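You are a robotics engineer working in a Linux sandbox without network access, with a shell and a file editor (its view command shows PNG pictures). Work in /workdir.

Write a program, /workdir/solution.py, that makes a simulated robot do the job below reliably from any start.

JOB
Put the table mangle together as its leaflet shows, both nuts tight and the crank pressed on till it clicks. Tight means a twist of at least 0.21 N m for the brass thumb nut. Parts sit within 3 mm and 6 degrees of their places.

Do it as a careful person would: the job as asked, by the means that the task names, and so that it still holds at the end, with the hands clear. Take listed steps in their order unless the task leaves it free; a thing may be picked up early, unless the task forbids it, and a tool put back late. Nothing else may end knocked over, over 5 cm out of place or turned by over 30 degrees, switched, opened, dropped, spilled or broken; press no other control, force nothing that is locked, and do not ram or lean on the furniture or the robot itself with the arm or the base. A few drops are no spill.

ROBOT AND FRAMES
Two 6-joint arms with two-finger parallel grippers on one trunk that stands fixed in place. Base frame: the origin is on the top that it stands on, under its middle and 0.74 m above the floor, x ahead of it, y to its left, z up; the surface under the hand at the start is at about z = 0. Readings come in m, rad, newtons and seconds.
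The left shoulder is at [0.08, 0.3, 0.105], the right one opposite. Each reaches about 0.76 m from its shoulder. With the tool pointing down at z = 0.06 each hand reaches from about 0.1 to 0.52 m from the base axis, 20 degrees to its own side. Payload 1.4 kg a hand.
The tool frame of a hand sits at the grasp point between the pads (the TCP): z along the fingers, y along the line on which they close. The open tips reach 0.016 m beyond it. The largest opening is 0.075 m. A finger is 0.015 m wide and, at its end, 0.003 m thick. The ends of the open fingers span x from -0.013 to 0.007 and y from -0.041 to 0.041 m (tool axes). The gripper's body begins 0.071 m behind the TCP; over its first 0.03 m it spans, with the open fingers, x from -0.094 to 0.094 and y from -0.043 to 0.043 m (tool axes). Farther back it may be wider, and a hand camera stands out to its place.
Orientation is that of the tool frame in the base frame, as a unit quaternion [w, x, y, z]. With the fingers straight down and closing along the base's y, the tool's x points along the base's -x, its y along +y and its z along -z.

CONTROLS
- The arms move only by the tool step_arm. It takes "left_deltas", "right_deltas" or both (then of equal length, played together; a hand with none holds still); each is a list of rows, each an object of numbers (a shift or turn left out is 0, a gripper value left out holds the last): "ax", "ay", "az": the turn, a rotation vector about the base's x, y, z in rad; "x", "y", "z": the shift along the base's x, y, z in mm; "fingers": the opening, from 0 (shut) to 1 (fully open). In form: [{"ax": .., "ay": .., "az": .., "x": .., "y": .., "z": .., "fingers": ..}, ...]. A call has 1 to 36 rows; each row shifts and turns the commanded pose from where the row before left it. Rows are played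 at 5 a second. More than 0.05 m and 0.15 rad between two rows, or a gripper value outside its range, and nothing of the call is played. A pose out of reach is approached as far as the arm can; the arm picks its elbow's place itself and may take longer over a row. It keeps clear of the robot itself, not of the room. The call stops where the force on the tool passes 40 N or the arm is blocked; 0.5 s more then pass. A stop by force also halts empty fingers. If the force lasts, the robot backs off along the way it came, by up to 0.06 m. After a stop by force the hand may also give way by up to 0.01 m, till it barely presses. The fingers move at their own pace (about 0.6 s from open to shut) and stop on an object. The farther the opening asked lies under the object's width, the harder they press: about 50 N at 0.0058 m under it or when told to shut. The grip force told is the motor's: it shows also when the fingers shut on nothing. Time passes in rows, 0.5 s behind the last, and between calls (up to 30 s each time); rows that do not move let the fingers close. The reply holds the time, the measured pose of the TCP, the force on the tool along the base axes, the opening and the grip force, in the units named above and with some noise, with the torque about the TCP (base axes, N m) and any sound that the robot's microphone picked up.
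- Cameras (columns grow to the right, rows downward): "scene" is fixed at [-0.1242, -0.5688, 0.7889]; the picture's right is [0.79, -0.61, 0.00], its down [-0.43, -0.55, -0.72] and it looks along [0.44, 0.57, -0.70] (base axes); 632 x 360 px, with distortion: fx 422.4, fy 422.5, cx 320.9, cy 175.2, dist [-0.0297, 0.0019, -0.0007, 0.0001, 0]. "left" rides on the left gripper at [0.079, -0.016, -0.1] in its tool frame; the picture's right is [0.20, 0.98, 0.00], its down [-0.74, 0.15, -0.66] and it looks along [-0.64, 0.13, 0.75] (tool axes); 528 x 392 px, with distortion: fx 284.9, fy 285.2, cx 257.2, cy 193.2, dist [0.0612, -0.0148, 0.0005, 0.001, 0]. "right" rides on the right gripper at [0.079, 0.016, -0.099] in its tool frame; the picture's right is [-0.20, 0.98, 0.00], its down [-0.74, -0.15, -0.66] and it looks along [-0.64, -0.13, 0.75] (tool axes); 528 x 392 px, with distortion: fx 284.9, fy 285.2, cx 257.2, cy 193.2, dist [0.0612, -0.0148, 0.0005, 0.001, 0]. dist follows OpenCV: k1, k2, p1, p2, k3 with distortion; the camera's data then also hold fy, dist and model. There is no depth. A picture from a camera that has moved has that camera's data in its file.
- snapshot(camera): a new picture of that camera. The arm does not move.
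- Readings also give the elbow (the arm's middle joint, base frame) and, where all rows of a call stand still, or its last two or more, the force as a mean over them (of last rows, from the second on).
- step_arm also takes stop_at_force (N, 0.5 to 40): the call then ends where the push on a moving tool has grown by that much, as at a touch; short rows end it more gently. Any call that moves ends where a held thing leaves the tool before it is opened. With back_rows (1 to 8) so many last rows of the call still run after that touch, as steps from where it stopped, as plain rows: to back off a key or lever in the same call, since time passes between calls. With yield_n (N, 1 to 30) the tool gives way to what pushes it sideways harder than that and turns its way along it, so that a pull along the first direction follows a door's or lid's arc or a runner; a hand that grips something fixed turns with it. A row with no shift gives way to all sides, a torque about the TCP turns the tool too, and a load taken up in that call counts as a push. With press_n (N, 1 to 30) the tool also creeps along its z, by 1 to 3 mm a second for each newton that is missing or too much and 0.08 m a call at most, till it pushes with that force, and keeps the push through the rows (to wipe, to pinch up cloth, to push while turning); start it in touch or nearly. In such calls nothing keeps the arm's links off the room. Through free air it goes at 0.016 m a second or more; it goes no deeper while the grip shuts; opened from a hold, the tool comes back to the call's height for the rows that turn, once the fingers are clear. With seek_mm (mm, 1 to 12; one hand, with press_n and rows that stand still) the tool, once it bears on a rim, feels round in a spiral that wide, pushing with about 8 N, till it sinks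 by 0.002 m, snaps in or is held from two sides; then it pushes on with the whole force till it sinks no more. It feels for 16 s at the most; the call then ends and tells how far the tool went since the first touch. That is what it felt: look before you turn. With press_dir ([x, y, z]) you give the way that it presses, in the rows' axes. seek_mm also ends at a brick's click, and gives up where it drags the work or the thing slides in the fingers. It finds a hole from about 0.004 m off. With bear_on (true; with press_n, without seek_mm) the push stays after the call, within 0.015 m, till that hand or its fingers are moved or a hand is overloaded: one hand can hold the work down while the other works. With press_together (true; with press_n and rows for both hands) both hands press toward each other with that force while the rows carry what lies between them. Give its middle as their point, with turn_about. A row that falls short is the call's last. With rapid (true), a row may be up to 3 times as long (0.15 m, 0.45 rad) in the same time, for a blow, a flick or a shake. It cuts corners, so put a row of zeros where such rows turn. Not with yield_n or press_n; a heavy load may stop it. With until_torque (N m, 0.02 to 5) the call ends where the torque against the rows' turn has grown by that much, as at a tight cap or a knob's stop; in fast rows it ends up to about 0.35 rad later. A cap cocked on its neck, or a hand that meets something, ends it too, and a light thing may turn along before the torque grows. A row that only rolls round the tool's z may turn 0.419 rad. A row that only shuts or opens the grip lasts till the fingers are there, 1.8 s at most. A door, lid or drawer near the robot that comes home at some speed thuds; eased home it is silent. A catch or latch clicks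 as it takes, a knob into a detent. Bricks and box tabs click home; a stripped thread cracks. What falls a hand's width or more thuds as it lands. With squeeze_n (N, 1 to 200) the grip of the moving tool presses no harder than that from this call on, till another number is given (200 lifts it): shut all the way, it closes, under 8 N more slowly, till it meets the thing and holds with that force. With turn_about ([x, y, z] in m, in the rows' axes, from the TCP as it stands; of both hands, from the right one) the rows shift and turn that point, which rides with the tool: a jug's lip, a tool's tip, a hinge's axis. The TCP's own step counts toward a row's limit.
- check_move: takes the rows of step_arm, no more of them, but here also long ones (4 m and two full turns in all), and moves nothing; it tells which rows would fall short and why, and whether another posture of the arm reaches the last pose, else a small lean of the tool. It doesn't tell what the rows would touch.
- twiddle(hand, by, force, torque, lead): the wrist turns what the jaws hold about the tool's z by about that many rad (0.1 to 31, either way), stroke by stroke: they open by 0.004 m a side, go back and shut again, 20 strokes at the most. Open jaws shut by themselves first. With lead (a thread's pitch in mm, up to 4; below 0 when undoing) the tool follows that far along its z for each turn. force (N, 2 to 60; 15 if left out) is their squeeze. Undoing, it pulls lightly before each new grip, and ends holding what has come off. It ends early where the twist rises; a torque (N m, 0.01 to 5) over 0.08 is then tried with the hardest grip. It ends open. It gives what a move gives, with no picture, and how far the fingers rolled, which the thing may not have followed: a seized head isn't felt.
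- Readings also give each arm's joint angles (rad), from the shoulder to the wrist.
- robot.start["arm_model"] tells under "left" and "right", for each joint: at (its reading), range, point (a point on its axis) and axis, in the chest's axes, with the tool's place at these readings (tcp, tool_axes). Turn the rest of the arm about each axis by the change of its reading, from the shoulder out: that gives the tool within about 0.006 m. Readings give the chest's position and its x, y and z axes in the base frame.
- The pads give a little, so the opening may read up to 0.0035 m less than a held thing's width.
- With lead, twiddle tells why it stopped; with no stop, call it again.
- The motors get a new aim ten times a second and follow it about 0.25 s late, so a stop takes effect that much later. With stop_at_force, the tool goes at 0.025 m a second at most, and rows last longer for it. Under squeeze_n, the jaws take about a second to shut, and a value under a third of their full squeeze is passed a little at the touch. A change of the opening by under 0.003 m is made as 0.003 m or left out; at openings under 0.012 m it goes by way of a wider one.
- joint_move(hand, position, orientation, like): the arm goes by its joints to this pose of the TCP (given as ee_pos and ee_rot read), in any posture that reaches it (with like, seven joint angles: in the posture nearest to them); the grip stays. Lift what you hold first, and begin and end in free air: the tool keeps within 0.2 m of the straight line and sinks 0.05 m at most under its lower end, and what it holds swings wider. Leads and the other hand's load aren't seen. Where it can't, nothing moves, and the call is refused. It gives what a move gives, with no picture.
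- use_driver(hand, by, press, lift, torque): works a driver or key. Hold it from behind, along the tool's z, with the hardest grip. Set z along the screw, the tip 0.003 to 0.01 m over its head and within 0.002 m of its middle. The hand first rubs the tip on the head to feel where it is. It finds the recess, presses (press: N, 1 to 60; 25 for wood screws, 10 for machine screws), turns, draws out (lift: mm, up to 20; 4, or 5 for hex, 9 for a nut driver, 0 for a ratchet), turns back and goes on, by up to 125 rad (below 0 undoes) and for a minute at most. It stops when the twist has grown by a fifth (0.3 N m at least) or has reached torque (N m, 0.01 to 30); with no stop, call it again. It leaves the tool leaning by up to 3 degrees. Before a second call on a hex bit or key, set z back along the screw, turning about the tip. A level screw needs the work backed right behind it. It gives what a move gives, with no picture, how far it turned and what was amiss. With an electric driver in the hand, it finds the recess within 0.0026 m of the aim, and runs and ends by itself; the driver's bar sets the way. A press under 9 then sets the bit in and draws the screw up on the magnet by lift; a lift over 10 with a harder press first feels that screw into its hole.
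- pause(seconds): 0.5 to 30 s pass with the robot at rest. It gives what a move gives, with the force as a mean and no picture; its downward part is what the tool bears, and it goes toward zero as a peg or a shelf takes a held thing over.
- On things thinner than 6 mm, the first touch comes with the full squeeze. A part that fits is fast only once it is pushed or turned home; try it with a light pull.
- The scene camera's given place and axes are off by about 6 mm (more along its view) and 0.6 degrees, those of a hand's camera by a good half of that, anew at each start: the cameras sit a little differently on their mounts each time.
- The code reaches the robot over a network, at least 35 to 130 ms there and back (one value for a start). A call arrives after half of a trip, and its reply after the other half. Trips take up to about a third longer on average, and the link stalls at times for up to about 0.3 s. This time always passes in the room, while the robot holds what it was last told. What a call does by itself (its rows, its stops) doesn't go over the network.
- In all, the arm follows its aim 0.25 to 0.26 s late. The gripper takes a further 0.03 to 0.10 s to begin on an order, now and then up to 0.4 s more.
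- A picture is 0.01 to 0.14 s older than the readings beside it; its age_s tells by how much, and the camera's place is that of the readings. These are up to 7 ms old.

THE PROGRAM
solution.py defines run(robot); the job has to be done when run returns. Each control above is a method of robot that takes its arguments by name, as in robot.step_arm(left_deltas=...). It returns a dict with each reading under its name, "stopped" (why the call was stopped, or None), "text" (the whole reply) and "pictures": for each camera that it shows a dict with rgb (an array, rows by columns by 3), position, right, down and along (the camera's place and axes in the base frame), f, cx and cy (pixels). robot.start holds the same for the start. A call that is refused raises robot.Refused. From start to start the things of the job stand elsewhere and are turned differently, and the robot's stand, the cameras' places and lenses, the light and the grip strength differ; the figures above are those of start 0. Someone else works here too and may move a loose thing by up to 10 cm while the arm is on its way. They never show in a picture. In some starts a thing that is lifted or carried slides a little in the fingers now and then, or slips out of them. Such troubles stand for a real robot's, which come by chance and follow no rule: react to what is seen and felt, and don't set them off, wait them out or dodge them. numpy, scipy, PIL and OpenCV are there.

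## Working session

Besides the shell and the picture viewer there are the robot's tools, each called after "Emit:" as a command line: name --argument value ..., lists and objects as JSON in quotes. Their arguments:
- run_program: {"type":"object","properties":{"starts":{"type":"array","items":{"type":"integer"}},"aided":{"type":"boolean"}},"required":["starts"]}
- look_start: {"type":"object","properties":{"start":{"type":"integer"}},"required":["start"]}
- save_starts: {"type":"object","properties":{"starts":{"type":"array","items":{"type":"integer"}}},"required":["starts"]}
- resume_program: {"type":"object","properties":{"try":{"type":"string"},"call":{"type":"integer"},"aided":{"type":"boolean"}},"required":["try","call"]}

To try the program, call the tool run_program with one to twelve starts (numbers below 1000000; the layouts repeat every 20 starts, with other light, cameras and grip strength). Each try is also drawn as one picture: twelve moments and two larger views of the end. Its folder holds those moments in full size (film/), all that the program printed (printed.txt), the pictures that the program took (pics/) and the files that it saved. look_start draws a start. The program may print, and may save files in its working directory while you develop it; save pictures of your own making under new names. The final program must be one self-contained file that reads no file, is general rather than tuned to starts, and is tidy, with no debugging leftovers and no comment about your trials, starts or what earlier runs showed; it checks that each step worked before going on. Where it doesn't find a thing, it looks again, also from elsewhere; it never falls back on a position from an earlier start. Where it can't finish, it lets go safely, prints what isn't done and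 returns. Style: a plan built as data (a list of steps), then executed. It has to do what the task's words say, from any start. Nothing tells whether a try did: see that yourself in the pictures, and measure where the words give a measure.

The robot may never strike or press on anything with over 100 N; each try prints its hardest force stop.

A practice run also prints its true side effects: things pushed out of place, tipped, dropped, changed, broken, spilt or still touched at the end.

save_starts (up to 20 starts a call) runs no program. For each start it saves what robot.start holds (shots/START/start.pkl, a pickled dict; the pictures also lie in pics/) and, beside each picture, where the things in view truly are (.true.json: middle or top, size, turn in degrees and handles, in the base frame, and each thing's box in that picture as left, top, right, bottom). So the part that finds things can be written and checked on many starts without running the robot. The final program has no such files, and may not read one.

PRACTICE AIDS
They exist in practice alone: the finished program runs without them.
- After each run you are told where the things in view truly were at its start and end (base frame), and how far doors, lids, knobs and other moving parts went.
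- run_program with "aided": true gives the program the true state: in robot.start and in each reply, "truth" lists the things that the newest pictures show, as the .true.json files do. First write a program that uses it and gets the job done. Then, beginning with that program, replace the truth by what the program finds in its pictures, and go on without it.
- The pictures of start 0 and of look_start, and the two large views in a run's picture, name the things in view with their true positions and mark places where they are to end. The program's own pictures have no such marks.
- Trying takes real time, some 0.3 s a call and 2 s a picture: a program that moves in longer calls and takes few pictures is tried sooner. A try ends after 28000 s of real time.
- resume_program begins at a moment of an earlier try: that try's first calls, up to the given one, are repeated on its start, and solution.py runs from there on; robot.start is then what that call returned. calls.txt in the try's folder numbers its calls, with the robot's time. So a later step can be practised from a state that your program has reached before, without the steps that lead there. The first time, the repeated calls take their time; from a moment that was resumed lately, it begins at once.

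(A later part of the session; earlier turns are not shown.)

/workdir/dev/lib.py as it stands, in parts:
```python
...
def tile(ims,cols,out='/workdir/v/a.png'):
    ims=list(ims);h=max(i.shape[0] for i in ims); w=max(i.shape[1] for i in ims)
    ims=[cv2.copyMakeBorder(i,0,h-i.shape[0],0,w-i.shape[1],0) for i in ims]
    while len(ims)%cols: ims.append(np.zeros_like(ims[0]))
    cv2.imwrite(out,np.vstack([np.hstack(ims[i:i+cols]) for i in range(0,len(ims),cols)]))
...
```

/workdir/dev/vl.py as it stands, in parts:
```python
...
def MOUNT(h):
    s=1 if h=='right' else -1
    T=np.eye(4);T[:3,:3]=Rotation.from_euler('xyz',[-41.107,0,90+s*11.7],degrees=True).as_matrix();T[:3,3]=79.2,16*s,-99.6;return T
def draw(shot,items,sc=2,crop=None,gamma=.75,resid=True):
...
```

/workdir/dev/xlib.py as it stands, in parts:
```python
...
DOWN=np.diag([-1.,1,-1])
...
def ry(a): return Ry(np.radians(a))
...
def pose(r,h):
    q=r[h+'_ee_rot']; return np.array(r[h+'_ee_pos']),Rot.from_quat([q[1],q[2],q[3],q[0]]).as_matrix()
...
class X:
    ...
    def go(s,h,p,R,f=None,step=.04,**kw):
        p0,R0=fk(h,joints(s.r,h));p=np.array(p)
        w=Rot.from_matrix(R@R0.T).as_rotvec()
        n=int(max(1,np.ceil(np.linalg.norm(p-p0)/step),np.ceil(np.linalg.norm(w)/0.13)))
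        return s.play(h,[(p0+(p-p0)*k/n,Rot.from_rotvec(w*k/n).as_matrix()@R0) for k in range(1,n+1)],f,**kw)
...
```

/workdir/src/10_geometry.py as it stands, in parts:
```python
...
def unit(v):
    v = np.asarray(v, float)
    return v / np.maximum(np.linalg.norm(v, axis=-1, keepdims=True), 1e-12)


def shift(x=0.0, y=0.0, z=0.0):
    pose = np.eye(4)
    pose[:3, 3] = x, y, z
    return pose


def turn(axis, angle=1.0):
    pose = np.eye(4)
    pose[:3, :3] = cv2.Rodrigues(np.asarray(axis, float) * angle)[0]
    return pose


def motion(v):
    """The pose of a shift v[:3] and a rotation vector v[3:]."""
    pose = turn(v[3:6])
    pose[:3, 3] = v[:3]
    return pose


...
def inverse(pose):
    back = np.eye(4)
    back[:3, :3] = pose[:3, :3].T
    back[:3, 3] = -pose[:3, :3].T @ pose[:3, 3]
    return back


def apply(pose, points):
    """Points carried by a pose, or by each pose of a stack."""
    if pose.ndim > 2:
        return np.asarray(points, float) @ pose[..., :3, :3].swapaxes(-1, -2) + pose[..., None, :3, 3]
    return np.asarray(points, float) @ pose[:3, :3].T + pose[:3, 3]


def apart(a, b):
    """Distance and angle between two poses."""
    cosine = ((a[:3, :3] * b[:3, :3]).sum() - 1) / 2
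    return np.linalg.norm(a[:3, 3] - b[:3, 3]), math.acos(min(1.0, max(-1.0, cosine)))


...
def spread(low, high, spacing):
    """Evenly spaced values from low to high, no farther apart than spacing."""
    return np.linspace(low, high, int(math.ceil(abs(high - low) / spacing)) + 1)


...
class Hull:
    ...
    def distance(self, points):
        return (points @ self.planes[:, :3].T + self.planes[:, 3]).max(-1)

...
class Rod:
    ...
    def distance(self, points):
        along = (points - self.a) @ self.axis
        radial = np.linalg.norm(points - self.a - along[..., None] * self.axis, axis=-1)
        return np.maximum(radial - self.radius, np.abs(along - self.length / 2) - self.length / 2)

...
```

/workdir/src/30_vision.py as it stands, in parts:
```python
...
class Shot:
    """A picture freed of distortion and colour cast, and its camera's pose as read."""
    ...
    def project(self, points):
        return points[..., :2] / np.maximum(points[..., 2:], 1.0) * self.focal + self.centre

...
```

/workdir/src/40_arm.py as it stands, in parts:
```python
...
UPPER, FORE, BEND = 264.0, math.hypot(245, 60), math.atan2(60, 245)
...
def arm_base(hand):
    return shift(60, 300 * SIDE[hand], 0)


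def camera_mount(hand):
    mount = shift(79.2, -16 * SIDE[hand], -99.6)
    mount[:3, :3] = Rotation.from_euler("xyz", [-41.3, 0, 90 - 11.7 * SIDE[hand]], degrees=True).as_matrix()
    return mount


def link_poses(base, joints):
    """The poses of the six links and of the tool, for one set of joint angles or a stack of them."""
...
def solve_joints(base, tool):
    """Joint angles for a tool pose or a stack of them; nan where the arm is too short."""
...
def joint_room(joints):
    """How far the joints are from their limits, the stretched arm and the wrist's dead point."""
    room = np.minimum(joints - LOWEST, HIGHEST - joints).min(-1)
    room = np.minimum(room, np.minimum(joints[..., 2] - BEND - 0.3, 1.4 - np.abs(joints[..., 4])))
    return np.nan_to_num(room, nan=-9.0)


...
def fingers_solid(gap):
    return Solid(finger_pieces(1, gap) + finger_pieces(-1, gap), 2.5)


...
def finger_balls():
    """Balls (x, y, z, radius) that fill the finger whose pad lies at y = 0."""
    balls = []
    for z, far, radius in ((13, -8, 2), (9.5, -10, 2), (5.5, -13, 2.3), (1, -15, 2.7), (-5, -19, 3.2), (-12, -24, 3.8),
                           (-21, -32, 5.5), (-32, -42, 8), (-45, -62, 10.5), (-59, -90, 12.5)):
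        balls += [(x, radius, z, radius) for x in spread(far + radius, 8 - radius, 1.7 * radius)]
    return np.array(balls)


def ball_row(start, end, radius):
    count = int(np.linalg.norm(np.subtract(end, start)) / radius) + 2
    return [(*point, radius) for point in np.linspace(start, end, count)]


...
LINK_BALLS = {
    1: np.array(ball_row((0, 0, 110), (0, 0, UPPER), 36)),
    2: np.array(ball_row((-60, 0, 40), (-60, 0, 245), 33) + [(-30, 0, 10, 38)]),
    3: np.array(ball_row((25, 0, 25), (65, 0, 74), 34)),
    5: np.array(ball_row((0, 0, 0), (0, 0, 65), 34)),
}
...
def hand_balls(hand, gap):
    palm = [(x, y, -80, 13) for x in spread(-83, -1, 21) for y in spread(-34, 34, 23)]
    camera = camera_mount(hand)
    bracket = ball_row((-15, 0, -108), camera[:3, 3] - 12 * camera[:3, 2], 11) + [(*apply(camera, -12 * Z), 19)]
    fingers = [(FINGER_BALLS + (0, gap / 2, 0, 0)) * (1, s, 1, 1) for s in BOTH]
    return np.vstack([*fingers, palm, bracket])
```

View /workdir/v/a.png

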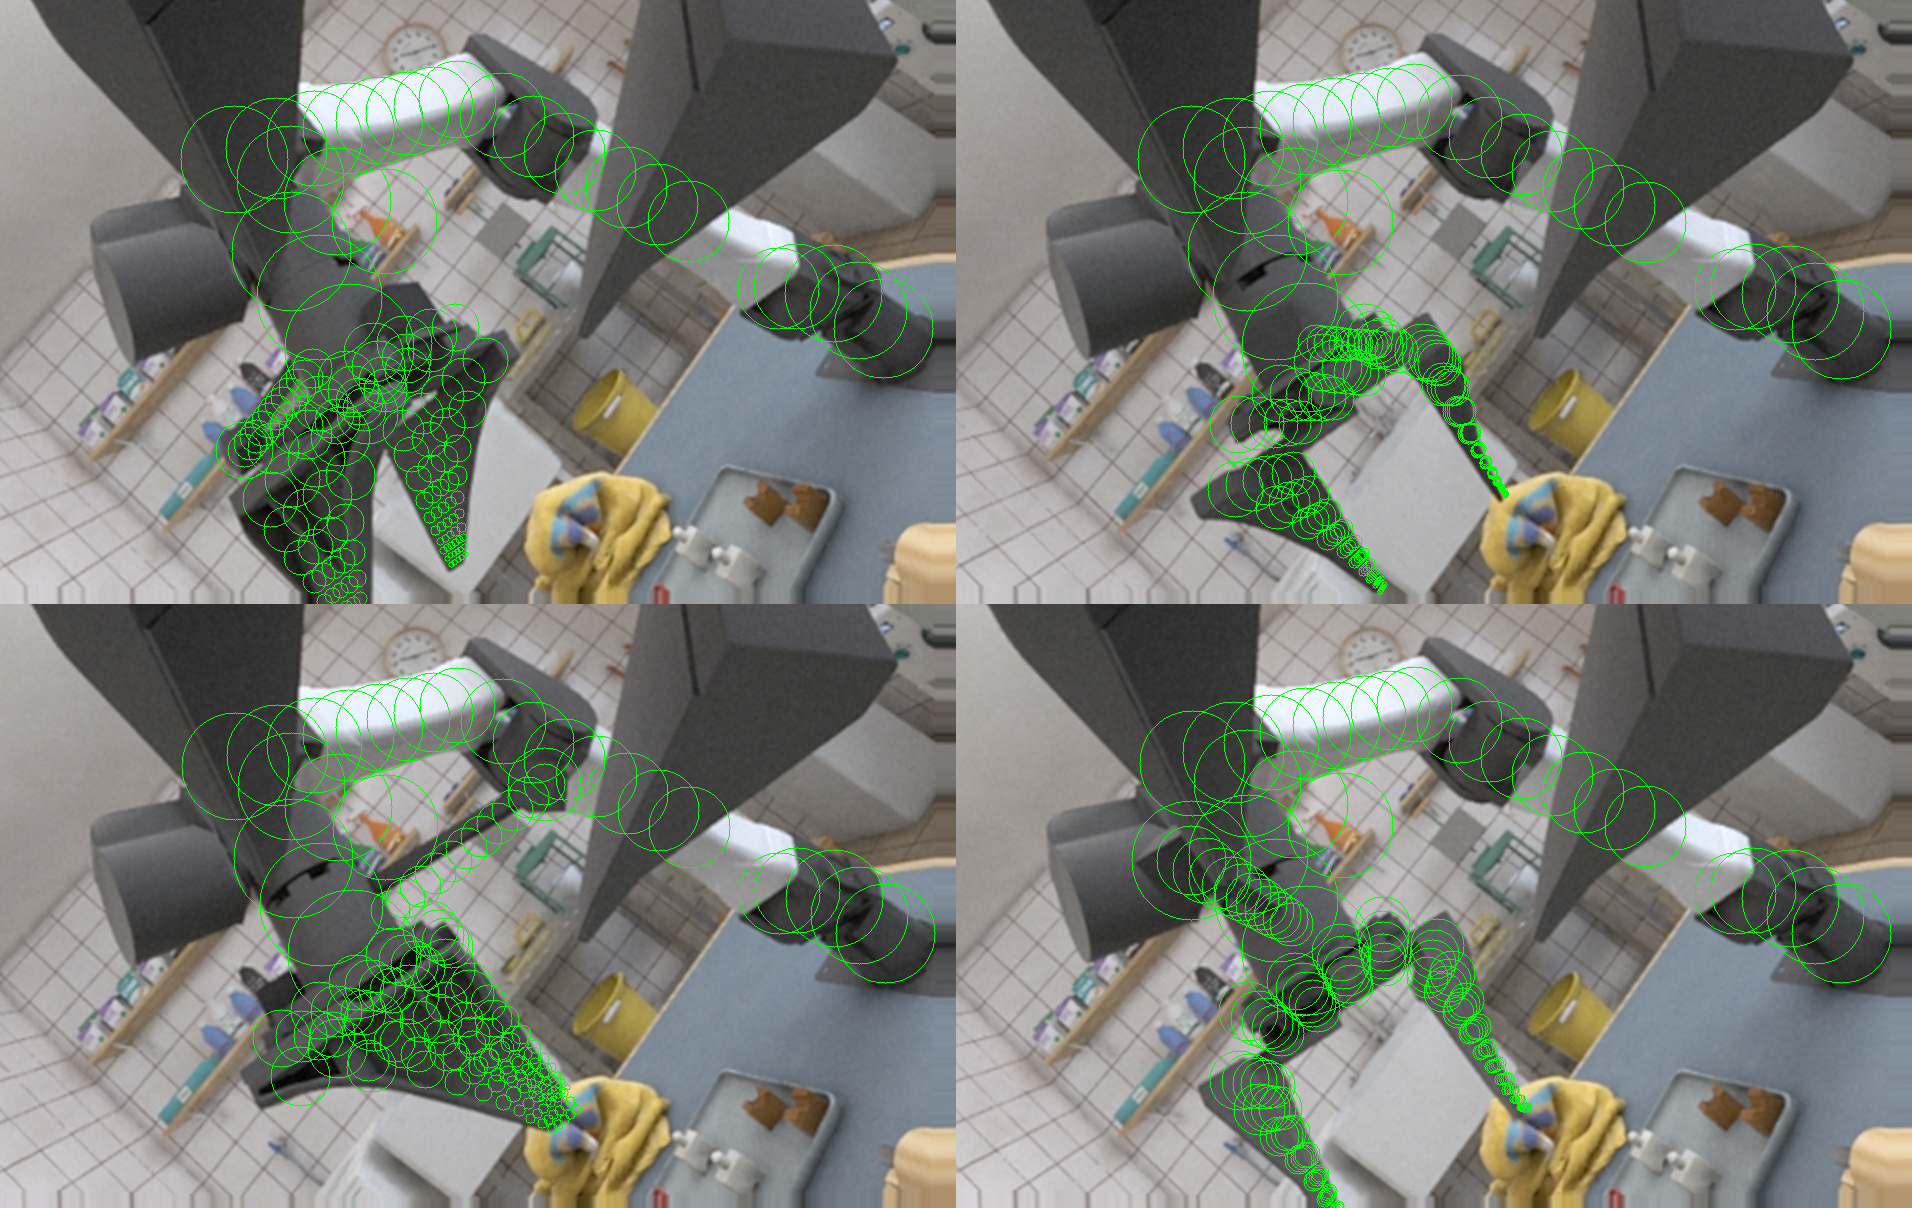

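```bash
cd /workdir && python3 - <<'E'
p='src/40_arm.py';s=open(p).read()
s=s.replace("[-41.3,","[-41.107,")
s=s.replace("ball_row((25, 0, 25), (65, 0, 74), 34)),","ball_row((0, 0, 0), (-45, 0, 40), 36) + [(-66, 0, 74, 42)]),")
s=s.replace("1: np.array(ball_row((0, 0, 110), (0, 0, UPPER), 36)),","1: np.array(ball_row((0, 0, 110), (0, 0, 215), 36) + [(0, 0, UPPER, 48)]),")
s=s.replace("[(-30, 0, 10, 38)]","[(-55, 0, 30, 44)]")
s=s.replace("""((13, -8, 2), (9.5, -10, 2), (5.5, -13, 2.3), (1, -15, 2.7), (-5, -19, 3.2), (-12, -24, 3.8),
                           (-21, -32, 5.5), (-32, -42, 8), (-45, -62, 10.5), (-59, -90, 12.5))""","""((13, -8, 2), (9.5, -11, 2), (5.5, -14, 2.3), (1, -17, 2.7), (-5, -22, 3.2), (-12, -28, 3.8),
                           (-21, -36, 5.5), (-32, -50, 8), (-45, -76, 10.5), (-59, -98, 13.5))""")
s=s.replace("ball_row((-15, 0, -108), camera[:3, 3] - 12 * camera[:3, 2], 11)","ball_row((-15, 0, -116), camera[:3, 3] - 14 * camera[:3, 2], 11)")
s=s.replace("ball_row((0, 0, 0), (0, 0, 65), 34)","ball_row((0, 0, 0), (0, 0, 60), 36)")
open(p,'w').write(s)
E
cat > dev/e5.py <<'E'
def run(robot):
    x=X(robot);h='right';out=open('out.txt','w')
    R=ry(-25)@DOWN;p=np.array([.41,-.235,.15])
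    x.go(h,pose(x.r,h)[0]+[0,0,.03],R,f=0);x.go(h,p,R)
    for k in range(3): r=robot.pause(seconds=1.0)
    p0,R0=pose(r,h);c=np.zeros(3)
    def show(tag,r):
        pp,RR=pose(r,h);print(tag,'t%.1f'%r['clock'],'cmd',np.round(c,1),'err',np.round((pp-p0)*1e3-c,1),np.round(np.degrees(Rot.from_matrix(RR@R0.T).as_rotvec()),1),'F',r[h+'_ft_force'],r['stopped'] or '',file=out,flush=True)
    def step(tag,d,n=1,z=0,**kw):
        nonlocal c
        r=robot.step_arm(right_deltas=[dict(x=d[0]/n,y=d[1]/n,z=d[2]/n)]*n+[{}]*z,**kw);c=c+d;show(tag,r);return r
    print(r[h+'_ee_pos'],r[h+'_ee_rot'],file=out)
    for k in range(8): show('pause',robot.pause(seconds=.5))
    for ax in range(2):
        for s in(1,-1):
            for k in range(6): step('s%d'%ax,np.eye(3)[ax]*s*.5)
            for k in range(3): show('pause',robot.pause(seconds=1))
    step('down',np.array([0,0,-50.]),3)
    for k in range(5): show('pause',robot.pause(seconds=.5))
    for k in range(5): step('dn',np.array([0,0,-2.]))
    for k in range(4): step('up',np.array([0,0,2.]))
    step('down',np.array([0,0,-58.]),3,5)
    r=step('touch',np.array([0,0,-50.]),25,stop_at_force=4);print(r['text'],file=out)
    c=(pose(r,h)[0]-p0)*1e3
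    for k in range(3): show('pause',robot.pause(seconds=1))
    for k in range(3): step('up',np.array([0,0,2.]),1,4)
    for k in range(10): step('push',np.array([0,0,-1.5]),1,4)
    for k in range(3): show('pause',robot.pause(seconds=2))
    step('up',np.array([0,0,15.]),3,8)
    r=step('press',np.array([0,0,0.]),10,press_n=5,press_dir=[0,0,-1]);print(r['text'],file=out)
    for k in range(2): show('pause',robot.pause(seconds=1))
    step('up',np.array([0,0,10.]),3,8)
    r=step('seek',np.array([0,0,0.]),10,press_n=5,press_dir=[0,0,-1],seek_mm=3);print(r['text'],file=out)
    for k in range(2): show('pause',robot.pause(seconds=1))
    step('up',np.array([0,0,20.]),3,8)
    print(robot.check_move(right_deltas=[dict(z=100),dict(z=200)]),file=out)
E
cat dev/xlib.py dev/e5.py > solution.py
```

```text
(no output)
```

Emit:
run_program --starts '[1]'

```text
start 1: the program ran to its end; ended at 137 s after 95 calls; force stops 0; side effects: none; picture: runs/007_start1/film.png
truly, at the start (base frame, m): mangle frame middle [0.453, -0.021, 0.091], turned -90.0 degrees; bronze bearing middle [0.248, -0.354, 0.016], turned -90.0 degrees; pressure block middle [0.306, -0.354, 0.023], turned -90.0 degrees; coil spring middle [0.36, -0.354, 0.017], turned -90.0 degrees; bronze bearing middle [0.223, -0.489, 0.012], turned -123.0 degrees; pressure block middle [0.306, -0.426, 0.023], turned -90.0 degrees; coil spring middle [0.36, -0.426, 0.017], turned -90.0 degrees; wooden roller middle [0.219, -0.065, 0.032], turned 14.0 degrees; rubber roller middle [0.295, -0.057, 0.032], turned 14.0 degrees; feed board middle [0.362, 0.282, 0.015], turned -3.0 degrees; feed board middle [0.357, 0.202, 0.015], turned -3.0 degrees; top beam middle [0.367, 0.373, 0.02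], turned -3.0 degrees; brass thumb nut middle [0.412, -0.354, 0.012], turned -90.0 degrees; brass thumb nut middle [0.412, -0.426, 0.012], turned -90.0 degrees; mangle crank middle [0.48, -0.39, 0.015], turned -1.0 degrees; long parts tray middle [0.362, 0.292, 0.006], turned -93.0 degrees
truly, at the end (base frame, m): mangle frame middle [0.453, -0.021, 0.091], turned -90.0 degrees; bronze bearing middle [0.248, -0.354, 0.016], turned -90.0 degrees; pressure block middle [0.306, -0.354, 0.023], turned -90.0 degrees; coil spring middle [0.36, -0.354, 0.017], turned -90.0 degrees; bronze bearing middle [0.223, -0.489, 0.012], turned -123.0 degrees; pressure block middle [0.306, -0.426, 0.023], turned -90.0 degrees; coil spring middle [0.36, -0.426, 0.017], turned -90.0 degrees; wooden roller middle [0.219, -0.065, 0.032], turned 14.0 degrees; rubber roller middle [0.295, -0.057, 0.032], turned 14.0 degrees; feed board middle [0.362, 0.282, 0.015], turned -3.0 degrees; feed board middle [0.357, 0.202, 0.015], turned -3.0 degrees; top beam middle [0.367, 0.373, 0.02], turned -3.0 degrees; brass thumb nut middle [0.412, -0.354, 0.012], turned -90.0 degrees; brass thumb nut middle [0.412, -0.426, 0.012], turned -90.0 degrees; mangle crank middle [0.48, -0.39, 0.015], turned -1.0 degrees; long parts tray middle [0.362, 0.292, 0.006], turned -93.0 degrees
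right go [ 0.3992 -0.2966  0.151 ] err mm [0.2 0.1 0.4] deg [ 0.2  0.5 -0.1] None [3.3, -0.4, 2.1] 1.4
right go [ 0.41  -0.235  0.15 ] err mm [-1.  -0.4  0.7] deg [-0.  -0.5  0. ] None [-3.9, -0.5, -1.7] 2.3
```

```bash
cd /workdir && cat $(ls -d runs/* | tail -1)/out.txt | cut -c1-900 | grep -v '^left_\|^chest\|^right_\(j\|el\|gr\|fi\)'
```

```text
[0.409, -0.2349, 0.1509] [0.222, -0.001, 0.975, 0.0]
pause t8.0 cmd [0. 0. 0.] err [0.  0.  0.1] [0. 0. 0.] F [-2.0, -0.1, -0.5] 
pause t9.1 cmd [0. 0. 0.] err [ 0.2  0.4 -0.3] [0. 0. 0.] F [-1.7, 0.6, -0.4] 
pause t10.2 cmd [0. 0. 0.] err [ 0.2  0.4 -0.3] [0. 0. 0.] F [-1.6, -1.3, -1.1] 
pause t11.2 cmd [0. 0. 0.] err [ 0.2  0.4 -0.3] [0. 0. 0.] F [-1.8, -0.5, -1.0] 
pause t12.3 cmd [0. 0. 0.] err [ 0.2  0.4 -0.2] [0. 0. 0.] F [-1.1, -1.2, -1.0] 
pause t13.3 cmd [0. 0. 0.] err [ 0.3  0.4 -0.2] [0. 0. 0.] F [-1.1, 0.0, -0.6] 
pause t14.4 cmd [0. 0. 0.] err [ 0.3  0.4 -0.2] [0. 0. 0.] F [-1.8, -0.9, -0.9] 
pause t15.4 cmd [0. 0. 0.] err [ 0.3  0.4 -0.2] [0. 0. 0.] F [-0.7, 0.1, -0.9] 
s0 t16.2 cmd [0.5 0.  0. ] err [0.5 0.4 0.2] [0. 0. 0.] F [-0.5, 0.0, -0.9] 
s0 t16.9 cmd [1. 0. 0.] err [0.  0.4 0.2] [0. 0. 0.] F [-0.9, -0.1, -1.3] 
s0 t17.7 cmd [1.5 0.  0. ] err [ 0.6 -0.6  0.3] [ 0.2  0.  -0.2] F [0.1, 0.9, 0.7] 
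s0 t18.4 cmd [2. 0. 0.] err [0.  0.2 0.3] [ 0.1  0.  -0.1] F [-0.9, 0.5, -0.4] 
s0 t19.2 cmd [2.5 0.  0. ] err [-0.2  0.2 -0.5] [0. 0. 0.] F [-1.2, 0.8, -1.3] 
s0 t19.9 cmd [3. 0. 0.] err [-0.7  0.2 -0.5] [0. 0. 0.] F [-0.8, -0.7, 0.8] 
pause t21.5 cmd [3. 0. 0.] err [-0.6  0.2 -0.4] [0. 0. 0.] F [-1.3, -0.4, -0.6] 
pause t23.0 cmd [3. 0. 0.] err [-0.6  0.2 -0.4] [0. 0. 0.] F [-1.1, -0.3, -0.6] 
pause t24.6 cmd [3. 0. 0.] err [-0.6  0.2 -0.4] [0. 0. 0.] F [-1.6, -0.1, -0.5] 
s0 t25.3 cmd [2.5 0.  0. ] err [ 0.   0.2 -0.4] [0. 0. 0.] F [-1.7, -0.5, -1.2] 
s0 t26.1 cmd [2. 0. 0.] err [ 0.5  0.2 -0.3] [0. 0. 0.] F [-0.6, 0.1, -1.4] 
s0 t26.8 cmd [1.5 0.  0. ] err [ 0.9  0.5 -0.2] [0. 0. 0.] F [-0.1, -0.4, -0.3] 
s0 t27.6 cmd [1. 0. 0.] err [ 1.4  0.3 -0.1] [ 0.   0.  -0.1] F [1.5, 0.1, -0.3] 
s0 t28.3 cmd [0.5 0.  0. ] err [ 1.9  0.3 -0.2] [ 0.   0.  -0.1] F [-0.1, 0.5, 0.1] 
s0 t29.1 cmd [0. 0. 0.] err [ 2.4  0.3 -0.2] [ 0.   0.  -0.1] F [0.5, -0.4, 0.6] 
pause t30.6 cmd [0. 0. 0.] err [ 2.4  0.3 -0.2] [ 0.   0.  -0.1] F [0.2, -0.5, 0.9] 
pause t32.2 cmd [0. 0. 0.] err [ 2.4  0.3 -0.2] [ 0.   0.  -0.1] F [0.8, 0.8, 0.6] 
pause t33.8 cmd [0. 0. 0.] err [ 2.4  0.3 -0.2] [ 0.   0.  -0.1] F [1.3, 0.7, 0.5] 
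s1 t34.5 cmd [0.  0.5 0. ] err [ 2.2  0.2 -0.2] [ 0.1  0.  -0.1] F [1.2, 1.1, 0.8] 
s1 t35.2 cmd [0. 1. 0.] err [ 2.2 -0.3 -0.2] [ 0.1  0.  -0.1] F [0.8, -0.9, 0.5] 
s1 t36.0 cmd [0.  1.5 0. ] err [ 2.1 -0.2 -0.2] [ 0.1  0.  -0.1] F [1.2, -0.1, 0.7] 
s1 t36.8 cmd [0. 2. 0.] err [ 2.1 -0.5 -0.3] [ 0.1  0.  -0.1] F [-2.5, -1.5, -1.3] 
s1 t37.5 cmd [0.  2.5 0. ] err [ 1.9 -0.4 -0.1] [ 0.1  0.  -0.1] F [1.2, -0.5, 1.0] 
s1 t38.3 cmd [0. 3. 0.] err [ 1.9 -0.3 -0.3] [ 0.1  0.  -0.1] F [0.0, -1.2, -0.1] 
pause t39.8 cmd [0. 3. 0.] err [ 1.9 -0.3 -0.3] [ 0.1  0.  -0.1] F [0.8, -0.6, 0.2] 
pause t41.4 cmd [0. 3. 0.] err [ 1.9 -0.3 -0.3] [ 0.1  0.  -0.1] F [-0.1, 0.3, 0.5] 
pause t42.9 cmd [0. 3. 0.] err [ 1.9 -0.3 -0.3] [ 0.1  0.  -0.1] F [0.1, -0.2, -0.4] 
s1 t43.7 cmd [0.  2.5 0. ] err [ 1.9  0.2 -0.3] [ 0.1  0.  -0.1] F [-0.2, -0.1, 0.4] 
s1 t44.4 cmd [0. 2. 0.] err [ 1.9  0.4 -0.2] [ 0.1  0.  -0.1] F [-0.1, 0.5, 0.1] 
s1 t45.2 cmd [0.  1.5 0. ] err [ 1.9  0.8 -0.2] [ 0.1  0.  -0.1] F [1.3, 0.5, 0.2] 
s1 t45.9 cmd [0. 1. 0.] err [ 1.7  0.8 -0.4] [ 0.2  0.  -0.2] F [-0.5, 0.4, -1.1] 
s1 t46.7 cmd [0.  0.5 0. ] err [ 1.5  0.9 -0.7] [ 0.1  0.1 -0.2] F [1.0, 0.5, 0.3] 
s1 t47.4 cmd [0. 0. 0.] err [ 1.9  0.8 -0.6] [ 0.2  0.1 -0.2] F [-1.4, 0.9, 0.4] 
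pause t49.0 cmd [0. 0. 0.] err [ 1.8  1.  -0.6] [ 0.1  0.1 -0.2] F [0.2, 0.7, 0.9] 
pause t50.5 cmd [0. 0. 0.] err [ 1.7  1.  -0.6] [ 0.1  0.1 -0.2] F [1.3, 0.3, 0.3] 
pause t52.1 cmd [0. 0. 0.] err [ 1.7  1.  -0.6] [ 0.1  0.1 -0.2] F [1.9, 0.7, 0.2] 
down t53.2 cmd [  0.   0. -50.] err [0.7 0.6 1.8] [ 0.1  0.  -0.2] F [0.3, 0.2, 0.6] 
pause t54.3 cmd [  0.   0. -50.] err [0.6 0.8 1.8] [ 0.2  0.  -0.2] F [1.3, 0.0, 0.4] 
pause t55.4 cmd [  0.   0. -50.] err [0.6 0.8 1.7] [ 0.2  0.  -0.2] F [1.1, 0.1, 0.5] 
pause t56.4 cmd [  0.   0. -50.] err [0.6 0.7 1.7] [ 0.2  0.  -0.2] F [0.5, 0.1, 1.2] 
pause t57.5 cmd [  0.   0. -50.] err [0.5 0.7 1.7] [ 0.1  0.  -0.2] F [0.2, 0.4, 1.3] 
pause t58.5 cmd [  0.   0. -50.] err [0.5 0.7 1.6] [ 0.1  0.  -0.2] F [1.3, 0.0, 0.3] 
dn t59.3 cmd [  0.   0. -52.] err [1.  1.4 2.2] [ 0.2 -0.1 -0.2] F [3.7, 1.5, 0.9] 
dn t60.0 cmd [  0.   0. -54.] err [0.9 0.9 1.9] [ 0.2 -0.1 -0.2] F [0.7, 0.2, 0.9] 
dn t60.8 cmd [  0.   0. -56.] err [1.2 0.8 2.3] [ 0.1 -0.1 -0.2] F [1.5, 1.1, 2.5] 
dn t61.5 cmd [  0.   0. -58.] err [0.9 0.5 1.8] [ 0.2  0.  -0.2] F [-1.4, -0.7, 0.1] 
dn t62.3 cmd [  0.   0. -60.] err [1.  1.8 2.4] [ 0.  -0.1 -0.1] F [-0.2, -0.3, 1.8] 
up t63.0 cmd [  0.   0. -58.] err [1.  0.7 0.5] [ 0.1 -0.1 -0.2] F [-0.8, -0.4, -0.2] 
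up t63.8 cmd [  0.   0. -56.] err [-0.1  0.5 -1.6] [ 0.1  0.1 -0.2] F [-0.9, -1.2, -0.6] 
up t64.5 cmd [  0.   0. -54.] err [ 0.2  0.9 -1.8] [ 0.1  0.1 -0.2] F [0.3, 0.7, -0.5] 
up t65.3 cmd [  0.   0. -52.] err [ 0.7  0.8 -2.1] [ 0.1  0.  -0.2] F [-1.5, -0.6, -0.8] 
down t67.4 cmd [   0.    0. -110.] err [1.9 1.  2.1] [ 0.2 -0.1 -0.2] F [0.1, -1.0, 0.3] 
touch t70.4 cmd [   0.    0. -160.] err [ 1.7  1.3 33.3] [ 0.2 -0.1 -0.2] F [1.4, 0.1, 0.5] stopped in row 12 (right hand): the force on the tool changed by as much as was asked; the commanded pose now lies on the row's line, as far along as the tool got
clock: 70.4
right_ee_pos: [0.4107, -0.2336, 0.0242]
right_ee_rot: [0.223, 0.001, 0.975, 0.001]
right_ft_force: [1.4, 0.1, 0.5]
right_wrist_torque: [-0.02, 0.08, -0.04]
right joints allow a turn about the tool's z of: [1.92, -2.269]
stopped in row 12 (right hand): the force on the tool changed by as much as was asked; the commanded pose now lies on the row's line, as far along as the tool got
pause t71.9 cmd [   1.7    1.3 -126.7] err [-0.1  0.1 -0.1] [ 0.  -0.1 -0.1] F [-1.0, -0.4, -0.3] 
pause t73.5 cmd [   1.7    1.3 -126.7] err [ 0.   0.1 -0.1] [ 0.  -0.1 -0.1] F [-1.4, -1.0, 0.6] 
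pause t75.0 cmd [   1.7    1.3 -126.7] err [ 0.   0.1 -0.1] [ 0.  -0.1 -0.1] F [-0.4, -0.7, -0.1] 
up t76.6 cmd [   1.7    1.3 -124.7] err [-1.6 -0.6 -2. ] [-0.1  0.2 -0.1] F [-1.7, -0.8, -1.3] 
up t78.1 cmd [   1.7    1.3 -122.7] err [-1.3 -0.7 -3. ] [-0.1  0.4 -0.1] F [0.6, 0.3, 0.0] 
up t79.7 cmd [   1.7    1.3 -120.7] err [-1.5 -0.5 -3.7] [-0.1  0.6 -0.1] F [-0.6, -0.5, -0.4] 
push t81.2 cmd [   1.7    1.3 -122.2] err [-1.5 -0.5 -2.2] [-0.1  0.6 -0.1] F [0.1, -0.1, 0.1] 
push t82.8 cmd [   1.7    1.3 -123.7] err [-1.  -0.4 -0.7] [-0.1  0.4 -0.1] F [0.0, 0.1, 0.2] 
push t84.3 cmd [   1.7    1.3 -125.2] err [-0.7 -0.5  0.7] [-0.1  0.2 -0.1] F [0.5, 0.2, 0.3] 
push t85.9 cmd [   1.7    1.3 -126.7] err [-0.7 -0.5  0.8] [ 0.1  0.1 -0.2] F [0.0, 0.9, 1.4] 
push t87.5 cmd [   1.7    1.3 -128.2] err [-1.3 -0.4  1.1] [ 0.   0.1 -0.1] F [-0.2, 0.8, 1.1] 
push t89.0 cmd [   1.7    1.3 -129.7] err [-1.3 -0.4  2.4] [ 0.   0.1 -0.1] F [-0.7, 0.7, 2.0] 
push t90.6 cmd [   1.7    1.3 -131.2] err [-1.2 -0.6  3.8] [ 0.1  0.1 -0.2] F [-0.6, -0.5, 2.1] 
push t92.1 cmd [   1.7    1.3 -132.7] err [-1.2 -0.6  5.1] [ 0.1  0.1 -0.2] F [-0.9, 0.0, 5.5] 
push t93.7 cmd [   1.7    1.3 -134.2] err [-1.1 -0.6  6.7] [ 0.   0.1 -0.1] F [-0.9, -0.8, 5.0] 
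push t95.2 cmd [   1.7    1.3 -135.7] err [-1.1 -0.5  8.1] [ 0.   0.1 -0.1] F [-0.9, -0.6, 6.5] 
pause t97.8 cmd [   1.7    1.3 -135.7] err [-1.2 -0.6  8.1] [ 0.   0.1 -0.1] F [-0.9, -0.3, 7.1] 
pause t100.3 cmd [   1.7    1.3 -135.7] err [-1.2 -0.6  8.1] [ 0.   0.1 -0.1] F [-1.1, -0.2, 6.4] 
pause t102.9 cmd [   1.7    1.3 -135.7] err [-1.2 -0.6  8.1] [ 0.   0.1 -0.1] F [-1.4, 0.2, 6.9] 
up t105.8 cmd [   1.7    1.3 -120.7] err [-2.6 -1.  -4. ] [-0.2  0.7 -0.2] F [-0.2, 0.1, 0.2] 
press t108.3 cmd [   1.7    1.3 -120.7] err [ 0.2 -0.7 -7. ] [ 0.1 -0.2 -0.2] F [-0.5, -0.6, 6.6] 
clock: 108.3
right_ee_pos: [0.4109, -0.2343, 0.0232]
right_ee_rot: [0.224, 0.001, 0.975, 0.0]
right_ft_force: [-0.5, -0.6, 6.6]
right_mean force: [-0.17, 0.36, 4.77]
right_wrist_torque: [0.03, 0.13, 0.0]
right joints allow a turn about the tool's z of: [1.92, -2.269]
pause t109.9 cmd [   1.7    1.3 -120.7] err [ 0.2 -0.7 -6.9] [ 0.1 -0.2 -0.2] F [-0.8, 0.7, 5.0] 
pause t111.4 cmd [   1.7    1.3 -120.7] err [ 0.2 -0.7 -6.9] [ 0.1 -0.2 -0.2] F [0.0, -0.3, 5.7] 
up t114.2 cmd [   1.7    1.3 -110.7] err [  0.1  -0.6 -16.3] [ 0.1 -0.2 -0.2] F [0.2, 0.3, -0.6] 
seek t131.5 cmd [   1.7    1.3 -110.7] err [  0.5  -1.9 -16.7] [ 0.6 -1.2  0.6] F [-0.3, 0.9, 6.9] 
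clock: 131.5
right_ee_pos: [0.4112, -0.2355, 0.0235]
right_ee_rot: [0.232, -0.005, 0.973, 0.006]
right_ft_force: [-0.3, 0.9, 6.9]
right_mean force: [-2.55, -0.31, 7.16]
right_wrist_torque: [-0.04, 0.17, 0.03]
right joints allow a turn about the tool's z of: [1.92, -2.269]
the right tool went since the first touch: [0.0002, -0.0001, 0.0]
pause t133.1 cmd [   1.7    1.3 -110.7] err [  0.5  -1.9 -16.8] [ 0.6 -1.2  0.6] F [-0.8, 0.6, 8.2] 
pause t134.6 cmd [   1.7    1.3 -110.7] err [  0.5  -1.9 -16.8] [ 0.7 -1.2  0.6] F [-1.3, 0.7, 6.7] 
up t137.4 cmd [  1.7   1.3 -90.7] err [ -5.4  -4.7 -33.1] [0.1 0.8 0.2] F [0.2, 0.2, -0.3] 
{'stopped': None, 'text': 'right hand would fall short: row 2 (row 2: joint 4 at its end (1 is at the shoulder); short by 0.054 m and 0.0 rad; no clear posture reaches the last pose from here; it does with the tool turned by [0.175, -0.192, 0.087] rad about the base axes)', 'right hand would fall short': 'row 2 (row 2: joint 4 at its end (1 is at the shoulder); short by 0.054 m and 0.0 rad; no clear posture reaches the last pose from here; it does with the tool turned by [0.175, -0.192, 0.087] rad about the base axes)', 'pictures': {}}
```

```bash
cd /workdir
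cat > src/50_belief.py <<'E'


# ----------------------------------------------------------------------------
# What is believed: one Kalman filter over the arms' errors and the things' poses
# ----------------------------------------------------------------------------

def sigmas(millimetres, degrees):
    return np.r_[np.ones(3) * millimetres, np.ones(3) * degrees * DEG]


class Body:
    """Something with a pose on a parent: the table (None), an arm or another body."""

    def __init__(self, name, solid, local, parent=None):
        self.name, self.solid, self.local, self.parent = name, solid, local, parent
        self.slots = None

    def placed(self, change=None):
        pose = self.local if change is None else self.local @ motion(change[self.slots])
        return pose if self.parent is None else self.parent.placed(change) @ pose

    def correct(self, change):
        self.local = self.local @ motion(change)


def lineage(body):
    return [] if body is None else [body] + lineage(body.parent)


def relative(a, b, change=None):
    return b.placed(change) if a is None else inverse(a.placed(change)) @ b.placed(change)


class Belief:
    def __init__(self):
        self.bodies, self.covariance = [], np.zeros((0, 0))

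    def add(self, body, sigma):
        known = len(self.covariance)
        body.slots = np.arange(known, known + len(sigma))
        self.bodies.append(body)
        self.covariance = np.pad(self.covariance, (0, len(sigma)))
        self.loosen(body.slots, sigma)
        return body

    def loosen(self, slots, sigma, keep=1.0):
        """Keep a share of the present errors and add new ones."""
        self.covariance[slots] *= keep
        self.covariance[:, slots] *= keep
        self.covariance[slots, slots] += np.square(sigma)

    def assume(self, body, parent, local, sigma):
        body.parent, body.local = parent, local
        self.loosen(body.slots, sigma, keep=0.0)

    def slope(self, a, b):
        """How the pose of b, seen from a, changes with each error."""
        size = len(self.covariance)
        slope, back = np.zeros((6, size)), inverse(relative(a, b))
        for body in set(lineage(a)) ^ set(lineage(b)):
            for slot in body.slots:
                step = back @ relative(a, b, 1e-6 * (np.arange(size) == slot))
                slope[:, slot] = 1e6 * np.r_[step[:3, 3], step[2, 1], step[0, 2], step[1, 0]]
        return slope

    def doubt(self, a, b):
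        slope = self.slope(a, b)
        return slope @ self.covariance @ slope.T

    def hand_over(self, body, parent):
        """From now on the body rides on another parent."""
        carry = np.eye(len(self.covariance))
        carry[body.slots] = self.slope(parent, body)
        self.covariance = carry @ self.covariance @ carry.T
        body.local, body.parent = relative(parent, body), parent

    def learn(self, slope, information, evidence):
        """Take in a measurement of slope @ errors, given in information form."""
        cross = self.covariance @ slope.T
        gain = cross @ np.linalg.inv(np.eye(len(slope)) + information @ slope @ cross)
        change = gain @ evidence
        self.covariance = self.covariance - gain @ information @ cross.T
        self.covariance = (self.covariance + self.covariance.T) / 2
        for body in self.bodies:
            body.correct(change[body.slots])


# ----------------------------------------------------------------------------
# Driving an arm whose joints are springs with friction
# ----------------------------------------------------------------------------

OFFSET_SIGMA = np.array([1.0, 0.8, 0.8, 2.4, 1.4, 3.2]) * DEG
SLACK_SIGMA = np.array([0.07, 0.05, 0.05, 0.09, 0.12, 0.09]) * DEG
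BACKLASH = np.array([0.13, 0, 0, 0, 0.02, 0.04]) * DEG
LEVER = np.array([450.0, 450, 350, 250, 170, 100])


class Trouble(Exception):
    """Something did not go as planned."""


class Arm:
    """An arm, and as a body of the belief its tool frame.

    Joint angles are the true ones; only `command` and `link` are in the motors' terms.
    """

    def __init__(self, hand, belief, reading):
        self.name, self.belief, self.load = hand, belief, None
        self.parent = belief.add(Body("base", None, arm_base(hand)), sigmas((3.5, 2.5, 2.5), (0.35, 0.55, 0.5)))
        self.error = np.zeros(12)
        belief.add(self, np.r_[OFFSET_SIGMA, SLACK_SIGMA])
        self.camera = belief.add(Body("camera", None, camera_mount(hand), self), sigmas((2.5, 2.5, 3.5), 0.25))
        self.link = self.motors(reading)
        self.command, self.push = self.link.copy(), np.zeros(6)
        self.band = np.stack([np.zeros(6), np.array([0.2, 0.25, 0.35, 0.2, 0.2, 0.2]) * DEG], 1)
        self.band_doubt = np.tile(np.diag(np.square([0.4 * DEG, 0.2 * DEG])), (6, 1, 1))
        self.gap = FULL_GAP
        self.read(reading)

    @property
    def offsets(self):
        return self.error[:6] + self.error[6:]

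    @property
    def joints(self):
        return self.link + self.offsets

    @property
    def solid(self):
        return fingers_solid(round(self.gap, 1))

    def placed(self, change=None):
        extra = 0 if change is None else change[self.slots[:6]] + change[self.slots[6:]]
        return link_poses(self.parent.placed(change), self.joints + extra)[-1]

    def correct(self, change):
        self.error = self.error + change

    def solve(self, tool):
        return solve_joints(self.parent.local, tool)

    def room(self, joints):
        return joint_room(joints - self.offsets)

    def motors(self, reading):
        w, x, y, z = reading[self.name + "_ee_rot"]
        pose = shift(*1000 * np.array(reading[self.name + "_ee_pos"]))
        pose[:3, :3] = Rotation.from_quat([x, y, z, w]).as_matrix()
        return solve_joints(arm_base(self.name), pose)

    def read(self, reading):
        self.follow(self.motors(reading))
        self.gap = 1000 * reading[self.name + "_finger_gap"]
        self.force = np.array(reading[self.name + "_ft_force"])
        self.torque = np.array(reading[self.name + "_wrist_torque"])

    def follow(self, motors):
        self.link = np.clip(self.link, motors - BACKLASH, motors + BACKLASH)

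    def rows(self, path, fingers):
        """The rows for a path of joint angles; each joint is led by what its friction holds back."""
        rows, last = [], self.joints
        pose = link_poses(arm_base(self.name), self.command)[-1]
        for joints in path:
            moving = np.abs(joints - last) * LEVER > 0.12
            self.push = np.where(moving, np.sign(joints - last), self.push)
            last = np.where(moving, joints, last)
            self.command = joints - self.offsets + self.band[:, 0] + self.push * self.band[:, 1]
            following = link_poses(arm_base(self.name), self.command)[-1]
            spin = Rotation.from_matrix(following[:3, :3] @ pose[:3, :3].T).as_rotvec()
            rows.append(dict(zip(("x", "y", "z", "ax", "ay", "az"), map(float, [*(following - pose)[:3, 3], *spin]))))
            if fingers is not None:
                rows[-1]["fingers"] = float(np.clip(fingers / FULL_GAP, 0, 1))
            pose = following
        return rows

    def travelled(self, distance):
        """After a move the small errors are partly new."""
        keep = 0.99 * math.exp(-distance / 0.3)
        self.error[6:] *= keep
        self.belief.loosen(self.slots[6:], SLACK_SIGMA * math.sqrt(1 - keep ** 2), keep)
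        self.band_doubt += np.diag(np.square([0.02 * DEG + 0.2 * DEG * (1 - keep), 0.01 * DEG + 0.04 * DEG * (1 - keep)]))

    def learn_band(self, asked):
        """A joint that was moved in free air rests on an edge of its friction band."""
        for k in np.flatnonzero(asked):
            slope = np.array([1, self.push[k]])
            cross = self.band_doubt[k] @ slope
            gain = cross / (slope @ cross + (0.02 * DEG) ** 2)
            self.band[k] += gain * (self.command[k] - self.link[k] - slope @ self.band[k])
            self.band_doubt[k] -= np.outer(gain, cross)
        self.band[:, 1] = np.clip(self.band[:, 1], 0, 2 * DEG)
E
cat > src/60_planning.py <<'E'


# ----------------------------------------------------------------------------
# Free space, routes and viewpoints
# ----------------------------------------------------------------------------

POLE_RADIUS = 75.0
FAR = 40.0


def arm_balls(arm, joints, gap, load=None):
    """Centres (for each set of joint angles) and radii of the balls that fill an arm and its load."""
    poses = link_poses(arm.parent.local, joints)
    groups = [(poses[k], balls) for k, balls in LINK_BALLS.items()] + [(poses[-1], hand_balls(arm.name, round(gap)))]
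    if load is not None:
        groups.append((poses[-1], np.c_[load, np.full(len(load), 2.0)]))
    return (np.concatenate([apply(pose, balls[:, :3]) for pose, balls in groups], -2),
            np.concatenate([balls[:, 3] for _, balls in groups]))


class Space:
    """The free space of one arm among placed solids, zones to keep out of and the other arm."""

    def __init__(self, arm, other, placed, zones):
        self.arm, self.zones = arm, zones
        points = [apply(pose, solid.surface) for solid, pose in placed]
        self.tree = cKDTree(np.vstack(points + [-1000 * Z]), balanced_tree=False, compact_nodes=False)
        centres, radii = arm_balls(other, other.joints, other.gap)
        bases = [apply(each.parent.local, BASE_BALLS[:, :3]) for each in (arm, other)]
        self.balls = np.vstack([centres[radii > 5], *bases])
        self.radii = np.r_[radii[radii > 5], BASE_BALLS[:, 3], BASE_BALLS[:, 3]] + 14

    def clearance(self, joints, gap, load=None):
        """The least room round the arm for each set of joint angles, up to FAR."""
        centres, radii = arm_balls(self.arm, np.atleast_2d(joints), gap, load)
        upper = len(LINK_BALLS[1])
        room = np.minimum(centres[..., 2], np.hypot(centres[..., 0], centres[..., 1]) - POLE_RADIUS)
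        for zone in self.zones:
            room = np.minimum(room, zone.distance(centres))
        for group in (radii < 15, radii >= 15):
            near = self.tree.query(centres[:, group], distance_upper_bound=FAR + radii[group].max())[0]
            room[:, group] = np.minimum(room[:, group], near)
        room = np.minimum((room - radii).min(1), FAR)
        picks = np.flatnonzero((radii > 10) | (np.arange(len(radii)) % 6 == 0))
        picks = picks[picks >= upper + len(LINK_BALLS[2])]
        outer = centres[:, picks, None]
        between = np.linalg.norm(outer - self.balls, axis=3) - self.radii
        own = np.linalg.norm(outer - centres[:, None, :upper], axis=3) - radii[:upper] - 14
        return np.minimum(room, (np.minimum(between.min(2), own.min(2)) - radii[picks]).min(1))

    def passable(self, a, b, gap, load, margins):
        """Is the straight way between two postures clear? Near an end its own margin will do."""
        length = (np.abs(b - a) * LEVER).sum()
        parts = spread(0, 1, 12 / max(length, 1))
        needed = np.minimum(margins[1], np.minimum(margins[0] + 0.15 * length * parts,
                                                   margins[2] + 0.15 * length * (1 - parts)))
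        joints = a + np.outer(parts, b - a)
        return all((self.clearance(joints[k::5], gap, load) >= needed[k::5]).all()
                   for k in (2, 0, 4, 1, 3) if k < len(parts))

    def route(self, start, goal, gap, load=None, margin=16.0):
        """Postures to pass through on a clear way, or None."""
        first, last = np.minimum(self.clearance(np.array([start, goal]), gap, load) - 1, margin)
        if self.passable(start, goal, gap, load, (first, margin, last)):
            return [goal]
        generator = np.random.default_rng(0)
        tools = link_poses(self.arm.parent.local, np.array([start, goal]))[-1]
        for scatter in (0.1, 0.2, 0.35, 0.55):
            ends = []
            for end, tool, least in ((start, tools[0], first), (goal, tools[1], last)):
                lifts = generator.uniform(0, 0.7, (60, 1)) * (0, -0.7, 0, -0.6, 0, 0)
                ways = np.vstack([end + lifts + scatter * generator.normal(size=(60, 6)),
                                  [self.arm.solve(shift(z=up) @ tool) for up in (30, 60, 100)]])
                ways = ways[self.arm.room(ways) > 0.04]
                ways = ways[self.clearance(ways, gap, load) > margin]
                ways = ways[np.argsort(np.abs((ways - end) * LEVER).sum(1))]
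                clear = (way for way in ways[:25] if self.passable(end, way, gap, load, (least, margin, margin)))
                ends.append([end] + [way for way, _ in zip(clear, range(8))])
            pairs = sorted(((a, b) for a in ends[0] for b in ends[1]),
                           key=lambda pair: np.abs(np.diff([start, *pair, goal], axis=0) * LEVER).sum())
            for a, b in pairs:
                if self.passable(a, b, gap, load, (first if a is start else margin, margin, last if b is goal else margin)):
                    return [way for way in (a, b) if way is not start and way is not goal] + [goal]
        return None


def joint_path(arm, start, postures, pace=1.0):
    """Joint angles row by row through the postures, easing in and out."""
    points = np.array([start, *postures])
    fine = np.vstack([np.linspace(a, b, 40, endpoint=False) for a, b in zip(points, points[1:])] + [points[-1:]])
    tools = link_poses(arm.parent.local, fine)[-1]
    steps = np.array([apart(a, b) for a, b in zip(tools, tools[1:])]) / (36 * pace, 0.11 * pace)
    effort = np.r_[0, np.cumsum(np.maximum(steps.max(1), np.abs(np.diff(fine, axis=0)).max(1) / (0.14 * pace)) + 1e-9)]
    count = int(math.ceil(effort[-1])) + 2
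    speeds = np.minimum(1, np.minimum(np.arange(count) + 0.6, np.arange(count)[::-1] + 0.4) / 1.6)
    marks = np.cumsum(speeds) / speeds.sum() * effort[-1]
    return np.stack([np.interp(marks, effort, column) for column in fine.T], 1)


def viewpoints(arm, target, distances, pixel=(0.0, -0.2)):
    """Joint angles from which the camera sees a point just beyond the fingertips, and the lines of sight."""
    ray = unit([*pixel, 1.0])
    level = turn(unit(np.cross(ray, Z) + 1e-9), math.acos(ray[2]))
    rolls = np.array([turn(Z, roll) for roll in np.arange(0, 360, 15) * DEG]) @ level @ inverse(arm.camera.local)
    eyes = np.array([shift(*target) @ turn(Z, bearing) @ turn(Y, (90 + dip) * DEG) @ shift(z=-distance)
                     for bearing in np.arange(0, 360, 15) * DEG for dip in (12, 25, 40, 55, 70) for distance in distances])
    joints = arm.solve(eyes[:, None] @ rolls)
    usable = (arm.room(joints) > 0.08) & (np.abs(joints[..., 0]) < 2.1)
    return joints[usable], np.broadcast_to(eyes[:, None, :3, 2], usable.shape + (3,))[usable]
E
cat > /tmp/t.py <<'E'
exec(open('dev/lib.py').read())
ims=[]
for s in range(0,20):
    st=pickle.load(open(f'shots/{s}/start.pkl','rb'));sh=Shot(st['pictures']['scene'],False)
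    T={t['name']:t for f in glob.glob(f'shots/{s}/pics/*.true.json') for t in json.load(open(f))['things']};f=T['mangle frame'];x0,y0=np.array(f['centre'][:2])*1e3
    im=np.clip(sh.rgb[...,::-1],0,255).astype(np.uint8).copy()
    def line(a,b,c):
        u=sh.project(apply(inverse(sh.read),np.array([a,b])+[x0,y0,0]));cv2.line(im,tuple(int(v) for v in u[0]),tuple(int(v) for v in u[1]),c,1)
    line((100,220,0),(100,750,0),(255,0,255));line((100,220,0),(300,220,0),(255,0,255));line((100,220,0),(100,220,300),(255,0,255))
    line((-250,-430,0),(100,-430,0),(0,0,255))
    ims.append(cv2.resize(im,None,fx=.62,fy=.62,interpolation=cv2.INTER_AREA))
tile(ims,4)
E
python3 /tmp/t.py
```

```text
(no output)
```

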